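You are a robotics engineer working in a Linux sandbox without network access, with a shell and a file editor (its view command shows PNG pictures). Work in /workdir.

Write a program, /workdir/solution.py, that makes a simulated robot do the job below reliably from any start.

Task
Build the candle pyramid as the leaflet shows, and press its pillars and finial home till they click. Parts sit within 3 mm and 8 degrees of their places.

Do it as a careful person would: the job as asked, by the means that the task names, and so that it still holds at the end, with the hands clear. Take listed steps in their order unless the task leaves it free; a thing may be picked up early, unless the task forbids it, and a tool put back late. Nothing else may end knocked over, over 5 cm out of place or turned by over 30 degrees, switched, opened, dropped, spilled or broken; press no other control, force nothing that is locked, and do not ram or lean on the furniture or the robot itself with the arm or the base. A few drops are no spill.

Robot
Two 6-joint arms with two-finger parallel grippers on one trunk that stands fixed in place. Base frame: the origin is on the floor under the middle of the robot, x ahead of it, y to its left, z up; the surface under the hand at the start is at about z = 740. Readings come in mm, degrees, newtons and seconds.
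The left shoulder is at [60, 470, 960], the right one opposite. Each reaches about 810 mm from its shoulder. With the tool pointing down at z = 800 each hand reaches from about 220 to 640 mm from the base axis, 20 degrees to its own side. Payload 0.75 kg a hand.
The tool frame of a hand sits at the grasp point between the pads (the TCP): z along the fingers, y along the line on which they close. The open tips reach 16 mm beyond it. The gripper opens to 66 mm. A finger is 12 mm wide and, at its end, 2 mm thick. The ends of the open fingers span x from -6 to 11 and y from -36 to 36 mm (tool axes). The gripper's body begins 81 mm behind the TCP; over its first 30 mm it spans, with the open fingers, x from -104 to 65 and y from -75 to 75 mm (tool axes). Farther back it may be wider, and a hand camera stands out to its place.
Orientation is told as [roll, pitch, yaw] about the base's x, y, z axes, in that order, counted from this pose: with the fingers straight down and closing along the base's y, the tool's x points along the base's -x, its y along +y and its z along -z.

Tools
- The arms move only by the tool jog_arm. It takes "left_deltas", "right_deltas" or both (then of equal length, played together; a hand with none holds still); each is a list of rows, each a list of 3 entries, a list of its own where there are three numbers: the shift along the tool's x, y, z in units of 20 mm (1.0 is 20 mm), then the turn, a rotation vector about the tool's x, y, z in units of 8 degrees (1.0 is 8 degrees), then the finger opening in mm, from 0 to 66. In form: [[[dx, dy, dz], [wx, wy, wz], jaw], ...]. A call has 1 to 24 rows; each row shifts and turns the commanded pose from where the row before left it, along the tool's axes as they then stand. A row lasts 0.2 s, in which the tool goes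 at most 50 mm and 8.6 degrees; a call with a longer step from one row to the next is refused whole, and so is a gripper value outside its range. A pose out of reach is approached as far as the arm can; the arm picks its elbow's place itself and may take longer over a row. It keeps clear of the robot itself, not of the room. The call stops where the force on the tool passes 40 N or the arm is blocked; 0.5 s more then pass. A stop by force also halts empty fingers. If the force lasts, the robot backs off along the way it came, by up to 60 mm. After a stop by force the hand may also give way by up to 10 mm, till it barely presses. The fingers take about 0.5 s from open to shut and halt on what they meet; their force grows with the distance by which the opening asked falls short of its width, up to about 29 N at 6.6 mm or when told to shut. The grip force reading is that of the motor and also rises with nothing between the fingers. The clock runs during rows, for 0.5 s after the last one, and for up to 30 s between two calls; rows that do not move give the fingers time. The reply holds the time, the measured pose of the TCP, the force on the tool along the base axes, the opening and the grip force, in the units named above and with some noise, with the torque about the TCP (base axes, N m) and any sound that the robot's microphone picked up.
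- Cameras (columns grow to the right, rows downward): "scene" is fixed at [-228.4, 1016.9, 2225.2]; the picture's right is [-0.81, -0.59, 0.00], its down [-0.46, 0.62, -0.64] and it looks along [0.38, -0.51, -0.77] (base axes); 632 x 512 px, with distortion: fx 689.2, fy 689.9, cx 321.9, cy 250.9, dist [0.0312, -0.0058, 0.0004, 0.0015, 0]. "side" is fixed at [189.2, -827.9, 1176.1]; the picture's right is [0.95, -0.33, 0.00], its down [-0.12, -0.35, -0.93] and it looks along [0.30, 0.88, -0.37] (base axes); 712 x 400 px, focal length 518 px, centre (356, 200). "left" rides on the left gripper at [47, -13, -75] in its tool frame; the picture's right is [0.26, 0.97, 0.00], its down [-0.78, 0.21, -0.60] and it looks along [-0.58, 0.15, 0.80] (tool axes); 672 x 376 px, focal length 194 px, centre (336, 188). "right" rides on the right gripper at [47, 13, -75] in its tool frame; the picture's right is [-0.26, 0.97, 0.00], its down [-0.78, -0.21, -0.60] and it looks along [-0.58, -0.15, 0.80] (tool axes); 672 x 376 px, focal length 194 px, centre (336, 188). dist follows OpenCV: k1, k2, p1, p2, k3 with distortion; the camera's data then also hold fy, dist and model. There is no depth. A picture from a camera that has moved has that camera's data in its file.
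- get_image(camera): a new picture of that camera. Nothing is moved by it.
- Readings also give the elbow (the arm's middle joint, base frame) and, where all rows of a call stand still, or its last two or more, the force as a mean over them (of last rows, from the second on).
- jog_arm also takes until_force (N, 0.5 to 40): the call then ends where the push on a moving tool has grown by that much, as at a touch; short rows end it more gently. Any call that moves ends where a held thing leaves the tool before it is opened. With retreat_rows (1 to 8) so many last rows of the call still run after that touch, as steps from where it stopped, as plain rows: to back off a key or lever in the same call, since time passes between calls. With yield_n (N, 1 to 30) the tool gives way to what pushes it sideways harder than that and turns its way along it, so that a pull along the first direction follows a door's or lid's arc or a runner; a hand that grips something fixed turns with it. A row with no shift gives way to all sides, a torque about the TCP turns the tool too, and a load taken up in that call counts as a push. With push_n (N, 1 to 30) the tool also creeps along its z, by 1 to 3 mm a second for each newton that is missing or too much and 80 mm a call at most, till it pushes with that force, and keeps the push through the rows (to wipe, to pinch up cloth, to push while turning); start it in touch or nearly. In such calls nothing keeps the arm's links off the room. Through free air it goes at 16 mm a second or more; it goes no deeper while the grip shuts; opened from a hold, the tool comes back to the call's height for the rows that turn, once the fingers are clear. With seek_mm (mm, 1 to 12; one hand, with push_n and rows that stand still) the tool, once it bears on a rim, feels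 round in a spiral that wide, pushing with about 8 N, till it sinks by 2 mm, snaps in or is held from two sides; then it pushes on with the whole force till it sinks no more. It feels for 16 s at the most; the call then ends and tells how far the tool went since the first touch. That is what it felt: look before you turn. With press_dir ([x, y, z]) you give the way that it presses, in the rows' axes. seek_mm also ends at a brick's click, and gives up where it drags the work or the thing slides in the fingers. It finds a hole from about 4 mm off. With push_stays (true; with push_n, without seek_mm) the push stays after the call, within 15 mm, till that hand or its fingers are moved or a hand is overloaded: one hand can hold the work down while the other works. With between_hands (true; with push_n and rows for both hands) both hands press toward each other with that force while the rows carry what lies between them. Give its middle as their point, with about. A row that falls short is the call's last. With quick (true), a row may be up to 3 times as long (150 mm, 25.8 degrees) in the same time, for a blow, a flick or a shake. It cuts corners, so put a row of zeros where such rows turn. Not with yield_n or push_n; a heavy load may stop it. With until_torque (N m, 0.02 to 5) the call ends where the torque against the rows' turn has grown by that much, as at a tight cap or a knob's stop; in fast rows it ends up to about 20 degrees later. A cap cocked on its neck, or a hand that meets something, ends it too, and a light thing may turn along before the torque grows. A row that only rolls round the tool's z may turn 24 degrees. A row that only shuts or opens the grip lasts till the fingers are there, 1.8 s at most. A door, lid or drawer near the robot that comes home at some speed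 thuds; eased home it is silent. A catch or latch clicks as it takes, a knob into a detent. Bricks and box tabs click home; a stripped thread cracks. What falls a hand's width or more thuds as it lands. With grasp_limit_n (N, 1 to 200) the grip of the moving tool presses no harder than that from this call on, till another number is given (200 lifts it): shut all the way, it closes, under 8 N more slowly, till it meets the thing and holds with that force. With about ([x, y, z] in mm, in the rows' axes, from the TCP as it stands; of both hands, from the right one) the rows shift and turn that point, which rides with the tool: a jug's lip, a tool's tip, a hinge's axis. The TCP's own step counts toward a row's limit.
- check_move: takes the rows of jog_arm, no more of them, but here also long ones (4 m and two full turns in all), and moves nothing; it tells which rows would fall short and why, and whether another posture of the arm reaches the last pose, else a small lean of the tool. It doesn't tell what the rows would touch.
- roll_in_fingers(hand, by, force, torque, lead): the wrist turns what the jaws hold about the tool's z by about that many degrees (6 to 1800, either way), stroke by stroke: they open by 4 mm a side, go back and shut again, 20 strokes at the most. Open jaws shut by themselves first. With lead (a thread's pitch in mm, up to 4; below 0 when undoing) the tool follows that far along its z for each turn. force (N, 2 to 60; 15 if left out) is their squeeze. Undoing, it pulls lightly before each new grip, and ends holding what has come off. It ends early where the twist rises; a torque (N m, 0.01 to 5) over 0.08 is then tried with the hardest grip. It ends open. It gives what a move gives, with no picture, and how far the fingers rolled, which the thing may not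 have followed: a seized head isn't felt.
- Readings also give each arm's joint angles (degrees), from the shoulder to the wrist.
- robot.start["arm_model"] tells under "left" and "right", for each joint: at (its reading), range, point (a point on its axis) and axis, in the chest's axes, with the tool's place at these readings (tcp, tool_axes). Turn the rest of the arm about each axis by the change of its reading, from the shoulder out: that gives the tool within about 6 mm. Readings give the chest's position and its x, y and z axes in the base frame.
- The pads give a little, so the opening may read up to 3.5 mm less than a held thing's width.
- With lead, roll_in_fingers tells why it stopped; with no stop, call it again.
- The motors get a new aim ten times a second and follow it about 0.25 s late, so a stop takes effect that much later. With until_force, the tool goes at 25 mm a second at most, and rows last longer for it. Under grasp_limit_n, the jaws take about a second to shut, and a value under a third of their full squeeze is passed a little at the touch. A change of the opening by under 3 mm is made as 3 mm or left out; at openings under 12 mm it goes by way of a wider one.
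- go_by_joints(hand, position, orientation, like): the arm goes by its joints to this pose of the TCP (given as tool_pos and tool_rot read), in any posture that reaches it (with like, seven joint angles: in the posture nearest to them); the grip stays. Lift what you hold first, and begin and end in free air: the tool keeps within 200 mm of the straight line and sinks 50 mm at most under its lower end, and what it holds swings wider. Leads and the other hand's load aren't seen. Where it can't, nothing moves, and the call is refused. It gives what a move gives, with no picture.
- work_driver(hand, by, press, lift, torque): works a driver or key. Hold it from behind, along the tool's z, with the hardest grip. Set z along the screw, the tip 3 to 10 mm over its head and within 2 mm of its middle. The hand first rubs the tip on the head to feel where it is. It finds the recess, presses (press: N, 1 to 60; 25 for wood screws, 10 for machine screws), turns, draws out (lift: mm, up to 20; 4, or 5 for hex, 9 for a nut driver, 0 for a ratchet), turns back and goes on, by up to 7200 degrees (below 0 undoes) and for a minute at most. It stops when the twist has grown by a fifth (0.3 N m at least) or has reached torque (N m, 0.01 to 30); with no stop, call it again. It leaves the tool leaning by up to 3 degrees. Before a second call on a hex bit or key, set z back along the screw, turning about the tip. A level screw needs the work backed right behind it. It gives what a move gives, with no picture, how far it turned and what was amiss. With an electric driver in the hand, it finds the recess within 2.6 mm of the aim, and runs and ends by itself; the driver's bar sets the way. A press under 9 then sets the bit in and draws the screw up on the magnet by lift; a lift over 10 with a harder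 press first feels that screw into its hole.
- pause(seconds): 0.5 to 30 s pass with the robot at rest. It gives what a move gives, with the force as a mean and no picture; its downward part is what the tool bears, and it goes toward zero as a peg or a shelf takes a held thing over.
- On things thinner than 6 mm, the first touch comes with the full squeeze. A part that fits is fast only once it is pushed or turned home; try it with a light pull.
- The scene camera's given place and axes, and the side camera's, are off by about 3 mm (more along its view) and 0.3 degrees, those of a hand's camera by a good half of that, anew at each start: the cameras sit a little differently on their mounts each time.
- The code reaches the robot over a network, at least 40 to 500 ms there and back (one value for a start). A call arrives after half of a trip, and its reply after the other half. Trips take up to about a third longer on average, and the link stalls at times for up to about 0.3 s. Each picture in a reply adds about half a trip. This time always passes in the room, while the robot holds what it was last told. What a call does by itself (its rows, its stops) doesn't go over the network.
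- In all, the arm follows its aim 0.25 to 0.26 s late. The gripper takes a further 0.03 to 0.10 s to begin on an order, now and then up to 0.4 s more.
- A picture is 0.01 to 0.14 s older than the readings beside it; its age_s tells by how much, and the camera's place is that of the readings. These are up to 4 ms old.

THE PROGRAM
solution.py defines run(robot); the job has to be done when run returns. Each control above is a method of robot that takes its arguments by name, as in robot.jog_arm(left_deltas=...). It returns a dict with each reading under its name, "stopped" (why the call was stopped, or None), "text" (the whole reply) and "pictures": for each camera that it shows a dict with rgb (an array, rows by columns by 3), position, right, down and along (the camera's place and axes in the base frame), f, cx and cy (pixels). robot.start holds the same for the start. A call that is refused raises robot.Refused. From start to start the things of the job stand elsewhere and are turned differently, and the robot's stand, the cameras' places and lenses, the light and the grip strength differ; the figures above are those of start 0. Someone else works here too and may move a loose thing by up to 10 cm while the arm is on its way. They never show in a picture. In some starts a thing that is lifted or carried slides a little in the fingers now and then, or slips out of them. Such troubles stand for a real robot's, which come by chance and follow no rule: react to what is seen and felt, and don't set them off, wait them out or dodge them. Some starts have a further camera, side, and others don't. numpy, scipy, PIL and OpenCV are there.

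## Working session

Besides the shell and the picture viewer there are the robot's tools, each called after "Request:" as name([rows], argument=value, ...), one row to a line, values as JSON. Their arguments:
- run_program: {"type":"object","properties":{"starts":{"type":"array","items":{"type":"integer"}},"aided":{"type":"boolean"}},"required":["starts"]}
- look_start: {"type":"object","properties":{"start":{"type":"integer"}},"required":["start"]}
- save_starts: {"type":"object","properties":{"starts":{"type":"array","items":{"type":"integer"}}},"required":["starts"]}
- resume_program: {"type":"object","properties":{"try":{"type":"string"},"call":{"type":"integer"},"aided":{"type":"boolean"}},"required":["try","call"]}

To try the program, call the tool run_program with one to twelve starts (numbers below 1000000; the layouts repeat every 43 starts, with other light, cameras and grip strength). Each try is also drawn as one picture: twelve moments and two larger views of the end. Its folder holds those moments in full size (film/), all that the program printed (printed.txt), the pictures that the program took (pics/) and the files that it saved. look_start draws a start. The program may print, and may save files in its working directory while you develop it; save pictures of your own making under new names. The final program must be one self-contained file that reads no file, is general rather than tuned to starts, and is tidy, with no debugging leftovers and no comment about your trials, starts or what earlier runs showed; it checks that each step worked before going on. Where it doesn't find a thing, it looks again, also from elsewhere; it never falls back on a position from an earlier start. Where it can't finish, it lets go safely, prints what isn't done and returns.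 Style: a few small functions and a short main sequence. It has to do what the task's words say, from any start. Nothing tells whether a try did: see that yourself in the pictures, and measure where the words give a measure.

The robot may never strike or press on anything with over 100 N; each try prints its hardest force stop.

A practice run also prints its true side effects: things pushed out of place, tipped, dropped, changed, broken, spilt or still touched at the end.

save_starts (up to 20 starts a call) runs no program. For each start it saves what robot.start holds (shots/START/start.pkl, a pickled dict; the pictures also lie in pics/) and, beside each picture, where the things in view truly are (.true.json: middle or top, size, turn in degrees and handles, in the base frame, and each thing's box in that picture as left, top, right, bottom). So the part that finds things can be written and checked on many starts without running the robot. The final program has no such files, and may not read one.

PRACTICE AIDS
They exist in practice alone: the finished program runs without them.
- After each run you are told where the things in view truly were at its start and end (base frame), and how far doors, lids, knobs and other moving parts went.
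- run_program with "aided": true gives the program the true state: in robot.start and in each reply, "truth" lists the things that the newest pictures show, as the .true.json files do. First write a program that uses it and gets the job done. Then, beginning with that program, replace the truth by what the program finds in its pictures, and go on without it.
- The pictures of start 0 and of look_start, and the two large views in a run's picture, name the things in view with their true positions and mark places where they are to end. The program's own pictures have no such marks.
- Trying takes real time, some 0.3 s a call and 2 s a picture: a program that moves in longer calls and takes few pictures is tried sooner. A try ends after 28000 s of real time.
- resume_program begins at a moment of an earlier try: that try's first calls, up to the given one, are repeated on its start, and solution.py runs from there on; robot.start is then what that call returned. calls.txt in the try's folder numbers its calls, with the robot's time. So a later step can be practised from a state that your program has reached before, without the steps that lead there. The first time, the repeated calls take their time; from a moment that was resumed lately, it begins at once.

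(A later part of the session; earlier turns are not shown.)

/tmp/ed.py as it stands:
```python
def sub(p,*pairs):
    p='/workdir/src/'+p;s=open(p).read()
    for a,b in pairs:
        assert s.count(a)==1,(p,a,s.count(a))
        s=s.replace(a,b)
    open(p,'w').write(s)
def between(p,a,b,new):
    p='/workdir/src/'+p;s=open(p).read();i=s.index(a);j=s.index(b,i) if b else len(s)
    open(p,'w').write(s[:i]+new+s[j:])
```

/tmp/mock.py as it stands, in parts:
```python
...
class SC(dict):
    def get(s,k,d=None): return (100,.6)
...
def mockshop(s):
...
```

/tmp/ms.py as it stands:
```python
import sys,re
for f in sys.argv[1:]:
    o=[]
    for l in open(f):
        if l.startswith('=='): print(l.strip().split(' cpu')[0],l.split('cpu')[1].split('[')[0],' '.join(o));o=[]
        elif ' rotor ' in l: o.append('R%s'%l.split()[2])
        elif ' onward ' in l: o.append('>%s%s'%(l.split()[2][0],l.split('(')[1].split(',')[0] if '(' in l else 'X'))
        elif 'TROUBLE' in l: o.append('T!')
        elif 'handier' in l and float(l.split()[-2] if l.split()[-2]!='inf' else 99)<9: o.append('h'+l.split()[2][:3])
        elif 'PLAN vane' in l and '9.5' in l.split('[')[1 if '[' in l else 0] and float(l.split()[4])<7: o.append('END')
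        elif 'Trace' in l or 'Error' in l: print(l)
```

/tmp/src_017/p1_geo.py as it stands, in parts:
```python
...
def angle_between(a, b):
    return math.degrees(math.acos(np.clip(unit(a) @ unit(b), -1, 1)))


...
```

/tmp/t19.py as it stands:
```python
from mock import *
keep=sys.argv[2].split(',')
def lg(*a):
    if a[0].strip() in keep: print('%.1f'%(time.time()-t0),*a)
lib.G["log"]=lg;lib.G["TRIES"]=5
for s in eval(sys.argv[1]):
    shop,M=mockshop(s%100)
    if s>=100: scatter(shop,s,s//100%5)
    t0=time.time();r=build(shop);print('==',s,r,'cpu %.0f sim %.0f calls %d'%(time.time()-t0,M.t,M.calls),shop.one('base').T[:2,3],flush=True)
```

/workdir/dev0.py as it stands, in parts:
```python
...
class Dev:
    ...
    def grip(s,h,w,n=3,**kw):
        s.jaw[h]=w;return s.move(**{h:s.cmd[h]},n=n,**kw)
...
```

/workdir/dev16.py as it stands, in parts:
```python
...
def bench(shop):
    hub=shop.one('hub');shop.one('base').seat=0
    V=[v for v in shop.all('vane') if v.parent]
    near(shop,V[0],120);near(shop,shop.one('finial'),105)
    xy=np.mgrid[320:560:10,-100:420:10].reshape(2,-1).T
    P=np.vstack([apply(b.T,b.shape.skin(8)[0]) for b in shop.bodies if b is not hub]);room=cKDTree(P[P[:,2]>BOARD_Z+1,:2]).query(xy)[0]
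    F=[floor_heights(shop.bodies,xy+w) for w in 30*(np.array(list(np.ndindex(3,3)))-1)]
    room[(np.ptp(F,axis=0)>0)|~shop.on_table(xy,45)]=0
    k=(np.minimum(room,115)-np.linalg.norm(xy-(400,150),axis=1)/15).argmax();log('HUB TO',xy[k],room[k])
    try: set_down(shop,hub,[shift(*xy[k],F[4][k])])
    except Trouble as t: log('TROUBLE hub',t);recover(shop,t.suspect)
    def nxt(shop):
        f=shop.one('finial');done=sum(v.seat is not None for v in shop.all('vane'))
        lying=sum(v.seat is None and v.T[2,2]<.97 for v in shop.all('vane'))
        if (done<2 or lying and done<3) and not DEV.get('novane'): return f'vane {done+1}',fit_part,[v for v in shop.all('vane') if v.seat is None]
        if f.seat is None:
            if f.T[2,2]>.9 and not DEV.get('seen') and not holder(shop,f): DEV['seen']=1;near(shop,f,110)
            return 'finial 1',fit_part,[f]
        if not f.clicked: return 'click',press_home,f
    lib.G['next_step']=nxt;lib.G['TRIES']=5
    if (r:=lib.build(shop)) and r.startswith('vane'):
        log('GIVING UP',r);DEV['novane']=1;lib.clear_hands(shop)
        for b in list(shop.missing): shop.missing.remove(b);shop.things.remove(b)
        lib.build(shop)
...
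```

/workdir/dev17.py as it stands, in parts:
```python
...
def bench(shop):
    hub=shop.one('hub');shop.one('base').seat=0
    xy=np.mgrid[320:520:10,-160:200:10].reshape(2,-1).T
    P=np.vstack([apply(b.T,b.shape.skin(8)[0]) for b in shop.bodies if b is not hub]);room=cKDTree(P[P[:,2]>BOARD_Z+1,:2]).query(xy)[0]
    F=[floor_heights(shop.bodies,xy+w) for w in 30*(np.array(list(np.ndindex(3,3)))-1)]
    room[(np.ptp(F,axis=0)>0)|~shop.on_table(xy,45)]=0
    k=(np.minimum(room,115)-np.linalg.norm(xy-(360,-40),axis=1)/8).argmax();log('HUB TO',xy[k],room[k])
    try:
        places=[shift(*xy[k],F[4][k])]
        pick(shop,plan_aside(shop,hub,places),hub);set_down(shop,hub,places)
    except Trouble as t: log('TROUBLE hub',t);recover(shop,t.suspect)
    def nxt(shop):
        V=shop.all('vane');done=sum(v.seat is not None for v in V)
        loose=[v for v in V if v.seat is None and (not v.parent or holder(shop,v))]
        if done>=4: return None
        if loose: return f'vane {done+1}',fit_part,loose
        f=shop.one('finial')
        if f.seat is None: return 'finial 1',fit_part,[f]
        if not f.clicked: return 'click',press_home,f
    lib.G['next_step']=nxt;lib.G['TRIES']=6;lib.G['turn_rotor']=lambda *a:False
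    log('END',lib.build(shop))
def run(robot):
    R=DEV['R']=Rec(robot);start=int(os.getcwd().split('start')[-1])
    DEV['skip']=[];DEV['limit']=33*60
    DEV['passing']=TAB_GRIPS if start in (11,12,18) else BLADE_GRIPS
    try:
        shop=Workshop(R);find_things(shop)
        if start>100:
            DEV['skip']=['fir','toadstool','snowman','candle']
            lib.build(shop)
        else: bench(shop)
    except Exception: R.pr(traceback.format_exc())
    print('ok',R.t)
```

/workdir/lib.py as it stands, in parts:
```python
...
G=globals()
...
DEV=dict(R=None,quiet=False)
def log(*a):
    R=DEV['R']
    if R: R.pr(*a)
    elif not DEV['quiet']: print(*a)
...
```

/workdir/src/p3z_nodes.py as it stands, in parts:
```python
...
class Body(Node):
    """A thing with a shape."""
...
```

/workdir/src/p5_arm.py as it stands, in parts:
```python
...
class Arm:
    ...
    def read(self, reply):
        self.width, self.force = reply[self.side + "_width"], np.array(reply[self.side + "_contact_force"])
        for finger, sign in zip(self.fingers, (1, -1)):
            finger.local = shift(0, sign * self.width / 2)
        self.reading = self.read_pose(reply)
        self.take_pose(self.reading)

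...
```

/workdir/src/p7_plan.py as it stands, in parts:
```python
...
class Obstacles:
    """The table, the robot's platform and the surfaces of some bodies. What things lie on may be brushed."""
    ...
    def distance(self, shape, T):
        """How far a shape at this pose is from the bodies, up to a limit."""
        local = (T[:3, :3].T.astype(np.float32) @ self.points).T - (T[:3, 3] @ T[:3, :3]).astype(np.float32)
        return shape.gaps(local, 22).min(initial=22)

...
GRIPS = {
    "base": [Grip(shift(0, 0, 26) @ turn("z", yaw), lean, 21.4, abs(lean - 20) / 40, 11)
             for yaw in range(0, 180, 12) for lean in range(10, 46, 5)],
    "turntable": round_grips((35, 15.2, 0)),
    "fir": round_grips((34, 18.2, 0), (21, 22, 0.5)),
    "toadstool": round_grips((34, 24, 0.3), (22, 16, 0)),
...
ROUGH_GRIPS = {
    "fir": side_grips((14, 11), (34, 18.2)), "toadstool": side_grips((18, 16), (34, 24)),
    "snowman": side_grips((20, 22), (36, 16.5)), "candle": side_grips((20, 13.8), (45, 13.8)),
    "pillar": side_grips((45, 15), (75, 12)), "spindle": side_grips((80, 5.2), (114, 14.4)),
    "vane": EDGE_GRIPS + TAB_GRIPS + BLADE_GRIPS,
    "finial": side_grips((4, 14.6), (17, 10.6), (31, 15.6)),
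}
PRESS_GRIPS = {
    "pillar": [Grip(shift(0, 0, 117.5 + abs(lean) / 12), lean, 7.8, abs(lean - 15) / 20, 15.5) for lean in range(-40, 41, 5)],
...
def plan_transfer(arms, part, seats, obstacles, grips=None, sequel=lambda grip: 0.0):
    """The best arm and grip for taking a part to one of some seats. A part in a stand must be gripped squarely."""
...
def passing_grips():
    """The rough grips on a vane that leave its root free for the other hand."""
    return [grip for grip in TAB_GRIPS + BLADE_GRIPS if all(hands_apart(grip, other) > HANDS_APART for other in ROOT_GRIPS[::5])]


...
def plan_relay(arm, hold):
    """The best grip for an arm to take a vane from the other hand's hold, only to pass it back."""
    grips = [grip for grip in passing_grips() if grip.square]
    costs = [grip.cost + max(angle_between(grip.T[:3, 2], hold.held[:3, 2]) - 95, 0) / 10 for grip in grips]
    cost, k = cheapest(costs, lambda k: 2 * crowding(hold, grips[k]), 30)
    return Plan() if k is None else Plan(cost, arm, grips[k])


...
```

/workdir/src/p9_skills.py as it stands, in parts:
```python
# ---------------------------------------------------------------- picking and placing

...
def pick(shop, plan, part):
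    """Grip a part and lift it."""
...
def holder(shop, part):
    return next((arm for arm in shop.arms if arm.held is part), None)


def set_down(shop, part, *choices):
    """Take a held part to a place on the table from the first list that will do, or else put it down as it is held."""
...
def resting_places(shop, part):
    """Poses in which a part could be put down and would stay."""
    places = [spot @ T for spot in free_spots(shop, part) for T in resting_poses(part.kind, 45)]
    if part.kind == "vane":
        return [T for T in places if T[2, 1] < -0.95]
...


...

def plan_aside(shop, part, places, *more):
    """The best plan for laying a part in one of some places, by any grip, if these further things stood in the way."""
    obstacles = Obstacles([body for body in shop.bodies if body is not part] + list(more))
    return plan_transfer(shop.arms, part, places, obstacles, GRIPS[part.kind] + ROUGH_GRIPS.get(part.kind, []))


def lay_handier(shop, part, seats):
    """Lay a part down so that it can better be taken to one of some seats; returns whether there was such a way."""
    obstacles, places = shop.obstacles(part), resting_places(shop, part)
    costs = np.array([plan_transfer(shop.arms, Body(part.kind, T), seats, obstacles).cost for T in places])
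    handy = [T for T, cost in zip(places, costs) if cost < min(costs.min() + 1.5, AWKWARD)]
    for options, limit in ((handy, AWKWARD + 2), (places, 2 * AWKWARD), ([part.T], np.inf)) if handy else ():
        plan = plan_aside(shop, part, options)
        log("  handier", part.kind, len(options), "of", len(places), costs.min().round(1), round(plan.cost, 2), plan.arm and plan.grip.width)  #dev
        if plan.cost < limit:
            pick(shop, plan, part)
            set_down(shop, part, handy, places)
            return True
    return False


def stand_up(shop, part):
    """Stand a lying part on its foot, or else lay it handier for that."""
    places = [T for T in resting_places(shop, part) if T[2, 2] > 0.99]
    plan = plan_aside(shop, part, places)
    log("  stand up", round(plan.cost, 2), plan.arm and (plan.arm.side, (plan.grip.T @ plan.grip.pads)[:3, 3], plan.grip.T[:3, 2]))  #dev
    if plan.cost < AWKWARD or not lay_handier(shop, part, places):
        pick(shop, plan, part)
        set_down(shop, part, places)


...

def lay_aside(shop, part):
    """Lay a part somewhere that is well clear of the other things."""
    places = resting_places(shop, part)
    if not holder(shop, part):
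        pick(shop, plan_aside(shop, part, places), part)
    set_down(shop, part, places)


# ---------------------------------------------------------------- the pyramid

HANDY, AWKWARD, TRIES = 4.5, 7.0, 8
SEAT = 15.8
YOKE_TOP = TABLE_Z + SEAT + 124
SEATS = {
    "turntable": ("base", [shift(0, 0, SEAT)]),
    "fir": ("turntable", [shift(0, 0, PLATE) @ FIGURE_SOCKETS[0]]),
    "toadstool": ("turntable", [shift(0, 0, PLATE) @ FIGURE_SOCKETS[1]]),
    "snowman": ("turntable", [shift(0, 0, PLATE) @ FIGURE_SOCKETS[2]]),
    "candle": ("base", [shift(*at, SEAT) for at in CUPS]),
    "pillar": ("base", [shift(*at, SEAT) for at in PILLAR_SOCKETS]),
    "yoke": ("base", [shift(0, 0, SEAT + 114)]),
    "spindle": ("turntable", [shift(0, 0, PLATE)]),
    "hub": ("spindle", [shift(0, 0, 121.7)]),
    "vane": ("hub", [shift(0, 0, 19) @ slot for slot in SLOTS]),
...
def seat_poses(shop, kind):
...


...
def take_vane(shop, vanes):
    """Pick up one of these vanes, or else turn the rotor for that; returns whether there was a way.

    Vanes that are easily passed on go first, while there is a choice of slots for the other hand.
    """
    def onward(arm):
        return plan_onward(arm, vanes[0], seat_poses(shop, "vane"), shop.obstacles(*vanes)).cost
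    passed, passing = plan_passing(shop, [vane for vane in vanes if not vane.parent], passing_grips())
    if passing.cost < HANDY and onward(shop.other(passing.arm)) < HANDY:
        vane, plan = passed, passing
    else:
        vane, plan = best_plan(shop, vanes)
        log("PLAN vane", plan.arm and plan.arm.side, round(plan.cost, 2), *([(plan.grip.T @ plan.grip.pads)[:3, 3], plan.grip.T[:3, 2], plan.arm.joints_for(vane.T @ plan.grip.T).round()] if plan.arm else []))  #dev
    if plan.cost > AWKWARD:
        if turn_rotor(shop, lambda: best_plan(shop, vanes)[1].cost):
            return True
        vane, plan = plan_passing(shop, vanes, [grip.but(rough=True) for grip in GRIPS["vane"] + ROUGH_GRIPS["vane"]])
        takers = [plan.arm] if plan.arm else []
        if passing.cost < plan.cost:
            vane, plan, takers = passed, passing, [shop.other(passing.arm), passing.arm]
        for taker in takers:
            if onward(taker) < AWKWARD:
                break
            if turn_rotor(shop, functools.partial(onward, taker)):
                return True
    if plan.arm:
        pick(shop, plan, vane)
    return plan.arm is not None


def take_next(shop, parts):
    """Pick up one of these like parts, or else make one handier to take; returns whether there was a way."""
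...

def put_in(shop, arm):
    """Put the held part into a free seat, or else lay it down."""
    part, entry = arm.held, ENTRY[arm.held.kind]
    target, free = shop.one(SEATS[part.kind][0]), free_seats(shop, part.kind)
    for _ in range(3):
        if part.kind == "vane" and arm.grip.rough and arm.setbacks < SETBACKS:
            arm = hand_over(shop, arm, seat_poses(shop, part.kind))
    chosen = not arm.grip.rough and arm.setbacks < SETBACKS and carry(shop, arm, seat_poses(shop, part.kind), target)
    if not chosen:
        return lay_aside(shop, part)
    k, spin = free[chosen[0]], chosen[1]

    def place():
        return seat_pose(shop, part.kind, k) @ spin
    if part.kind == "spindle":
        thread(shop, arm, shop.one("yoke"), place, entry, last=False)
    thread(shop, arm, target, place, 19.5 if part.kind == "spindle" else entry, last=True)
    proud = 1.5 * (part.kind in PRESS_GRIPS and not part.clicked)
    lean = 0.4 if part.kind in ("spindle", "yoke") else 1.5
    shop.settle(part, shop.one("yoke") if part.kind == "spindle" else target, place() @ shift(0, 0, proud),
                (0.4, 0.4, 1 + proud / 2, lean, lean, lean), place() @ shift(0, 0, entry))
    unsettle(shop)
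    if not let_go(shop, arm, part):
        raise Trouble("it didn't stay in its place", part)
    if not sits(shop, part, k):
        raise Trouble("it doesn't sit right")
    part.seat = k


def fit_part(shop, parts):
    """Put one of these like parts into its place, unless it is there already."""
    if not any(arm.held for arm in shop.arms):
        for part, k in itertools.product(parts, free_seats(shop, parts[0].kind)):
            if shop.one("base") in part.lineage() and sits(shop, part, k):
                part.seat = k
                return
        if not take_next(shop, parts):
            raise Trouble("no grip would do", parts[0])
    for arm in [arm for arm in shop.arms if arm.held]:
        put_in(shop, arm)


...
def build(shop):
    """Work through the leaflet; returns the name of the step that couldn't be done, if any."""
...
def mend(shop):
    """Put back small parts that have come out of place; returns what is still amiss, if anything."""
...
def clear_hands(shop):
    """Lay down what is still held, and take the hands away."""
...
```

```bash
cd /tmp; export OMP_NUM_THREADS=1 OPENBLAS_NUM_THREADS=1; cat > e5.py <<'E'
from ed import *
sub('p7_plan.py',("costs = [grip.cost + max(angle_between(grip.T[:3, 2], hold.held[:3, 2]) - 95, 0) / 10 for grip in grips]",
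"costs = [grip.cost + 4 * max(grip.T[0, 2], 0) + max(angle_between(grip.T[:3, 2], hold.held[:3, 2]) - 110, 0) / 15 for grip in grips]"))
E
python3 e5.py
cat > t68.py <<'E'
from mock import *
def lg(*a):
    if a[0].strip() in ('PASS','onward','TROUBLE','carry'): print(*a)
lib.G['log']=lambda *a:None
_tv=lib.take_vane
def tv(shop,vanes):
    if len(vanes)==1:
        lib.G['log']=lg;print('vane',vanes[0].T[2,:3],vanes[0].T[:3,3],vanes[0].T[:3,0])
    return _tv(shop,vanes)
lib.G['take_vane']=tv;lib.G['TRIES']=3
shop,M=mockshop(7);print(build(shop))
shop,M=mockshop(23)
f=shop.one('fir');print('fir',f.T[:3,3],f.T[:3,2])
for b in shop.bodies:
    if np.linalg.norm(b.middle-f.middle)<130: print(b.kind,b.middle,b.T[:3,2],Obstacles([b]).distance(f.shape,f.T))
E
python3 t68.py | cut -c1-170
```

```text
vane [ 0.01 -0.85  0.53] [302.43 514.37 749.62] [ 0.36 -0.93  0.01]
PASS 234 inf None
PASS 1586 8.78 ('left', 19, array([15. ,  0. ,  9.4]), array([ 0.19,  0.7 , -0.69]), 3)
vane [ 0.01 -0.85  0.53] [302.43 514.37 749.62] [ 0.36 -0.93  0.01]
PASS 234 inf None
PASS 1586 8.78 ('left', 19, array([15. ,  0. ,  9.4]), array([ 0.19,  0.7 , -0.69]), 3)
  onward right inf None
TROUBLE vane 6 the hands can't meet
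  carry 23 [-35.  49.  76.   2.  81.  -0.]
vane [ 0.16 -0.99  0.02] [383.12 240.64 743.53] [ 0.8  -0.58  0.16]
PASS 234 inf None
PASS 1586 6.75 ('left', 19, array([15. ,  0. ,  9.4]), array([ 0.01,  0.01, -1.  ]), 3)
  onward right inf None
TROUBLE vane 6 the hands can't meet
vane 6
fir [615.92 -69.75 739.12] [0.   0.01 1.  ]
fir [615.99 -69.58 767.62] [0.   0.01 1.  ] -0.10006103515625142
candle [489.96 -95.74 782.78] [ 0. -0.  1.] 22.0
pillar [569.7  -99.01 810.67] [ 0. -0.  1.] 22.0
```

```bash
cd /tmp; export OMP_NUM_THREADS=1 OPENBLAS_NUM_THREADS=1; cat > e6.py <<'E'
from ed import *
between('p9_skills.py','def lay_handier','def stand_up','''def handy_places(shop, part, places, seats=None):
    """Those places from which a part is easily taken to one of some seats, or without seats, passed on."""
    obstacles = shop.obstacles(part) if seats else obstacles_with(shop, part, Body("pyramid", shop.one("base").T))
    grips = None if seats else [grip for grip in passing_grips() if grip.cost < 0.5]
    costs = [plan_transfer(shop.arms, Body(part.kind, T), seats or [T], obstacles, grips).cost for T in places]
    return [T for T, cost in zip(places, costs) if cost < min(min(costs) + 1.5, AWKWARD)]


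def lay_handier(shop, part, seats):
    """Lay a part down so that it can better be taken to one of some seats; returns whether there was such a way."""
    places = resting_places(shop, part)
    handy = handy_places(shop, part, places, seats)
    for options, limit in ((handy, AWKWARD + 2), (places, 2 * AWKWARD), ([part.T], np.inf)) if handy else ():
        plan = plan_aside(shop, part, options)
        log("  handier", part.kind, len(options), "of", len(places), round(plan.cost, 2), plan.arm and plan.grip.width)  #dev
        if plan.cost < limit:
            pick(shop, plan, part)
            set_down(shop, part, handy, places)
            return True
    return False


''')
between('p9_skills.py','def plan_aside','def handy_places','''def obstacles_with(shop, part, *more):
    """All known things but a part, and these further ones."""
    return Obstacles([body for body in shop.bodies if body is not part] + list(more))


def plan_aside(shop, part, places, *more):
    """The best plan for laying a part in one of some places, by any grip, if these further things stood in the way."""
    grips = GRIPS[part.kind] + ROUGH_GRIPS.get(part.kind, [])
    return plan_transfer(shop.arms, part, places, obstacles_with(shop, part, *more), grips)


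''')
between('p9_skills.py','def lay_aside','# -------','''def lay_aside(shop, part):
    """Lay a part somewhere that is well clear of the other things."""
    places = resting_places(shop, part)
    handy = handy_places(shop, part, places, None if part.kind == "vane" else seat_poses(shop, part.kind))
    if not holder(shop, part):
        plan = plan_aside(shop, part, handy) if handy else Plan()
        pick(shop, plan if plan.cost < AWKWARD else plan_aside(shop, part, places), part)
    set_down(shop, part, handy, places)


def clear_way(shop, part):
    """Lay aside a thing that keeps the hands from a part; returns whether there was such a thing."""
    loose = [body for body in shop.bodies if body.kind in SEATS and body.seat is None and body is not part]
    for other in sorted(loose, key=lambda body: np.linalg.norm(body.middle - part.middle))[:4]:
        if (plan_transfer(shop.arms, part, [part.T], shop.obstacles(part, other), GRIPS[part.kind] + ROUGH_GRIPS.get(part.kind, [])).arm
                and plan_aside(shop, other, resting_places(shop, other)).arm):
            log("  clear", other.kind)  #dev
            lay_aside(shop, other)
            return True
    return False


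''')
sub('p9_skills.py',("        if not take_next(shop, parts):","        if not (take_next(shop, parts) or clear_way(shop, parts[0])):"),
('''        put_in(shop, arm)


def press_home''','''        if arm.held in parts:
            put_in(shop, arm)
        else:
            lay_aside(shop, arm.held)


def press_home'''))
E
python3 e6.py; grep -n "def seat_pose" -A12 /workdir/src/p9_skills.py | head -20
```

```text
398:def seat_pose(shop, kind, k):
399-    """Where a part of this kind belongs, as the things that hold it now stand."""
400-    parent, seats = SEATS[kind]
401-    T = shop.one(parent).T @ seats[k]
402-    if kind == "yoke":
403-        a, b = (apply(pillar.T, UP * 114) for pillar in sorted(shop.all("pillar"), key=lambda pillar: pillar.seat))
404-        return shift(*(a + b) / 2) @ turn("z", bearing(a - b))
405-    if kind == "spindle":
406-        axis = apply(shop.one("yoke").T, UP * 5) - T[:3, 3]
407-        return pose(T[:3, 3], Rotation.align_vectors([axis], [T[:3, 2]])[0].as_matrix() @ T[:3, :3])
408-    return T
409-
410-
--
423:def seat_poses(shop, kind):
424-    return [seat_pose(shop, kind, k) for k in free_seats(shop, kind)]
425-
426-
427-def best_plan(shop, parts):
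428-    """The part that is best taken to a free seat next, and the plan for it."""
```

```bash
cd /tmp; export OMP_NUM_THREADS=1 OPENBLAS_NUM_THREADS=1; cat > e7.py <<'E'
from ed import *
sub('p9_skills.py',('''handy = handy_places(shop, part, places, None if part.kind == "vane" else seat_poses(shop, part.kind))''','handy = handy_places(shop, part, places)'),
('''Those places from which a part is easily taken to one of some seats, or without seats, passed on.''','''Those places from which a part is easily taken to one of some seats, or else picked up beside the pyramid.'''),
('''grips = None if seats else [grip for grip in passing_grips() if grip.cost < 0.5]''','''grips = [grip for grip in passing_grips() if grip.cost < 0.5] if part.kind == "vane" else None'''),
('''    grips = GRIPS[part.kind] + ROUGH_GRIPS.get(part.kind, [])
    return plan_transfer(shop.arms, part, places, obstacles_with(shop, part, *more), grips)''','''    return plan_transfer(shop.arms, part, places, obstacles_with(shop, part, *more), ANY_GRIPS[part.kind])'''),
('GRIPS[part.kind] + ROUGH_GRIPS.get(part.kind, [])).arm','ANY_GRIPS[part.kind]).arm'),
('GRIPS["vane"] + ROUGH_GRIPS["vane"]','ANY_GRIPS["vane"]'))
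sub('p7_plan.py',('PRESS_GRIPS = {','ANY_GRIPS = {kind: grips + ROUGH_GRIPS.get(kind, []) for kind, grips in GRIPS.items()}\nPRESS_GRIPS = {'))
E
python3 e7.py
T="TROUBLE,rotor,handier,stand up,PASS,aside,onward,PLAN vane,meeting,clear,PLAN"
(python3 t19.py "[23,7,39,27]" "$T" > m1.txt 2>&1 &  python3 t19.py "[19,21,28]" "$T" > m2.txt 2>&1; wait); python3 ms.py m1.txt m2.txt; head -16 m1.txt | cut -c1-170; grep -h TROUBLE m1.txt m2.txt
```

```text
== 23 None  56 sim 671 calls 321  
== 7 None  66 sim 776 calls 365  R30 >rX T! R60 >r5 hfin hfin
== 39 None  27 sim 691 calls 331  R30 >rX T! >r5
== 27 None  36 sim 727 calls 343  >r5 END R-30 R90 R30
== 19 None  48 sim 873 calls 393  END R-30 >r1.6 >l10 >r5 >r1.6 >l10 >r5 >r1.6 >l10 >r5
== 21 None  74 sim 711 calls 332  R30 >r1.6 T! >r1.6 >l5 hfin
== 28 None  59 sim 754 calls 352  R30 >r10 >l5 hfin hfin
0.7 PLAN turntable right 0.65 [-0.  0. 35.] [ 0.4  -0.09 -0.91] [  35.   24.  117.   32.   40. -107.]
1.7 PLAN fir None inf
13.4   handier fir 6 of 24 inf None
14.7   handier fir 24 of 24 inf None
15.7   handier fir 1 of 24 inf None
18.1   clear pillar
31.8 PLAN fir right 0.99 [ 0.  0. 34.] [ 0.42  0.32 -0.85] [36. 62. 47. -2. 39.  1.]
33.0 PLAN toadstool right 4.62 [ 0.  0. 22.] [-0.85  0.17 -0.5 ] [ 24.  31. 114. -34.  46.  -7.]
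33.9 PLAN snowman right 0.92 [-0.  0. 36.] [-0.03  0.41 -0.91] [ 29.  29. 107.  34.  38. -92.]
35.3 PLAN candle right 0.36 [ 0. -0. 52.] [ 0.46  0.09 -0.88] [ 48.  41.  83. -30.  36.  60.]
36.2 PLAN candle right 0.45 [ 0. -0. 52.] [ 0.17  0.3  -0.94] [ 34.  35.  91.  11.  37. -32.]
36.8 PLAN candle right 0.52 [ 0. -0. 52.] [ 0.17  0.22 -0.96] [ 29.  31.  97.   7.  37. -25.]
37.2 PLAN candle right 0.68 [ 0. -0. 52.] [ 0.07  0.53 -0.85] [  12.   29.  106.   45.   42. -101.]
37.9 PLAN pillar right 0.22 [  0.  -0. 103.] [ 0.32  0.34 -0.88] [ 26.  35.  83.  12.  36. -26.]
38.7 PLAN pillar right 2.03 [ -0.  -0. 103.] [ 0.72 -0.19 -0.67] [-13.  51.  82.  43.  67.  53.]
39.6 PLAN yoke left 0.68 [-22.   -0.    5.5] [ 0.07 -0.   -1.  ] [-15.  34.  99.   4.  42. -20.]
24.8 TROUBLE vane 6 the hands can't meet
18.2 TROUBLE vane 6 the hands can't meet
36.1 TROUBLE vane 6 no free way
```

```bash
cd /workdir; python3 - <<'E'
s=open('dev17.py').read()
s=s.replace("loose=[v for v in V if v.seat is None and (not v.parent or holder(shop,v))]\n        if done>=4: return None\n","loose=[v for v in V if v.seat is None]\n")
s=s.replace("lib.G['TRIES']=6","lib.G['TRIES']=5").replace("33*60","52*60").replace("    DEV['passing']=TAB_GRIPS if start in (11,12,18) else BLADE_GRIPS\n","")
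s=s.replace("            lib.build(shop)\n","            log('END',lib.build(shop) or mend(shop));clear_hands(shop)\n")
open('dev18.py','w').write(s)
E
cp dev18.py solution.py; rm -rf /tmp/src_018; cp -r src /tmp/src_018; grep -n "def inspect" -A4 src/p9_skills.py; df -h /workdir | tail -1; du -sh runs
```

```text
676:def inspect(shop):
677-    """Look at the pyramid from all round; returns the parts that aren't seen in their places."""
678-    parts = [body for body in shop.things if body.kind in SEATS and body.seat is not None]
679-    shares = collections.defaultdict(list)
680-    for view in shop.look_at(shop.one("base").T[:3, 3] + UP * 110, 210, shop.arms):
/dev/vda        252G  6.1G   76G   8% /
3.8G	runs
```

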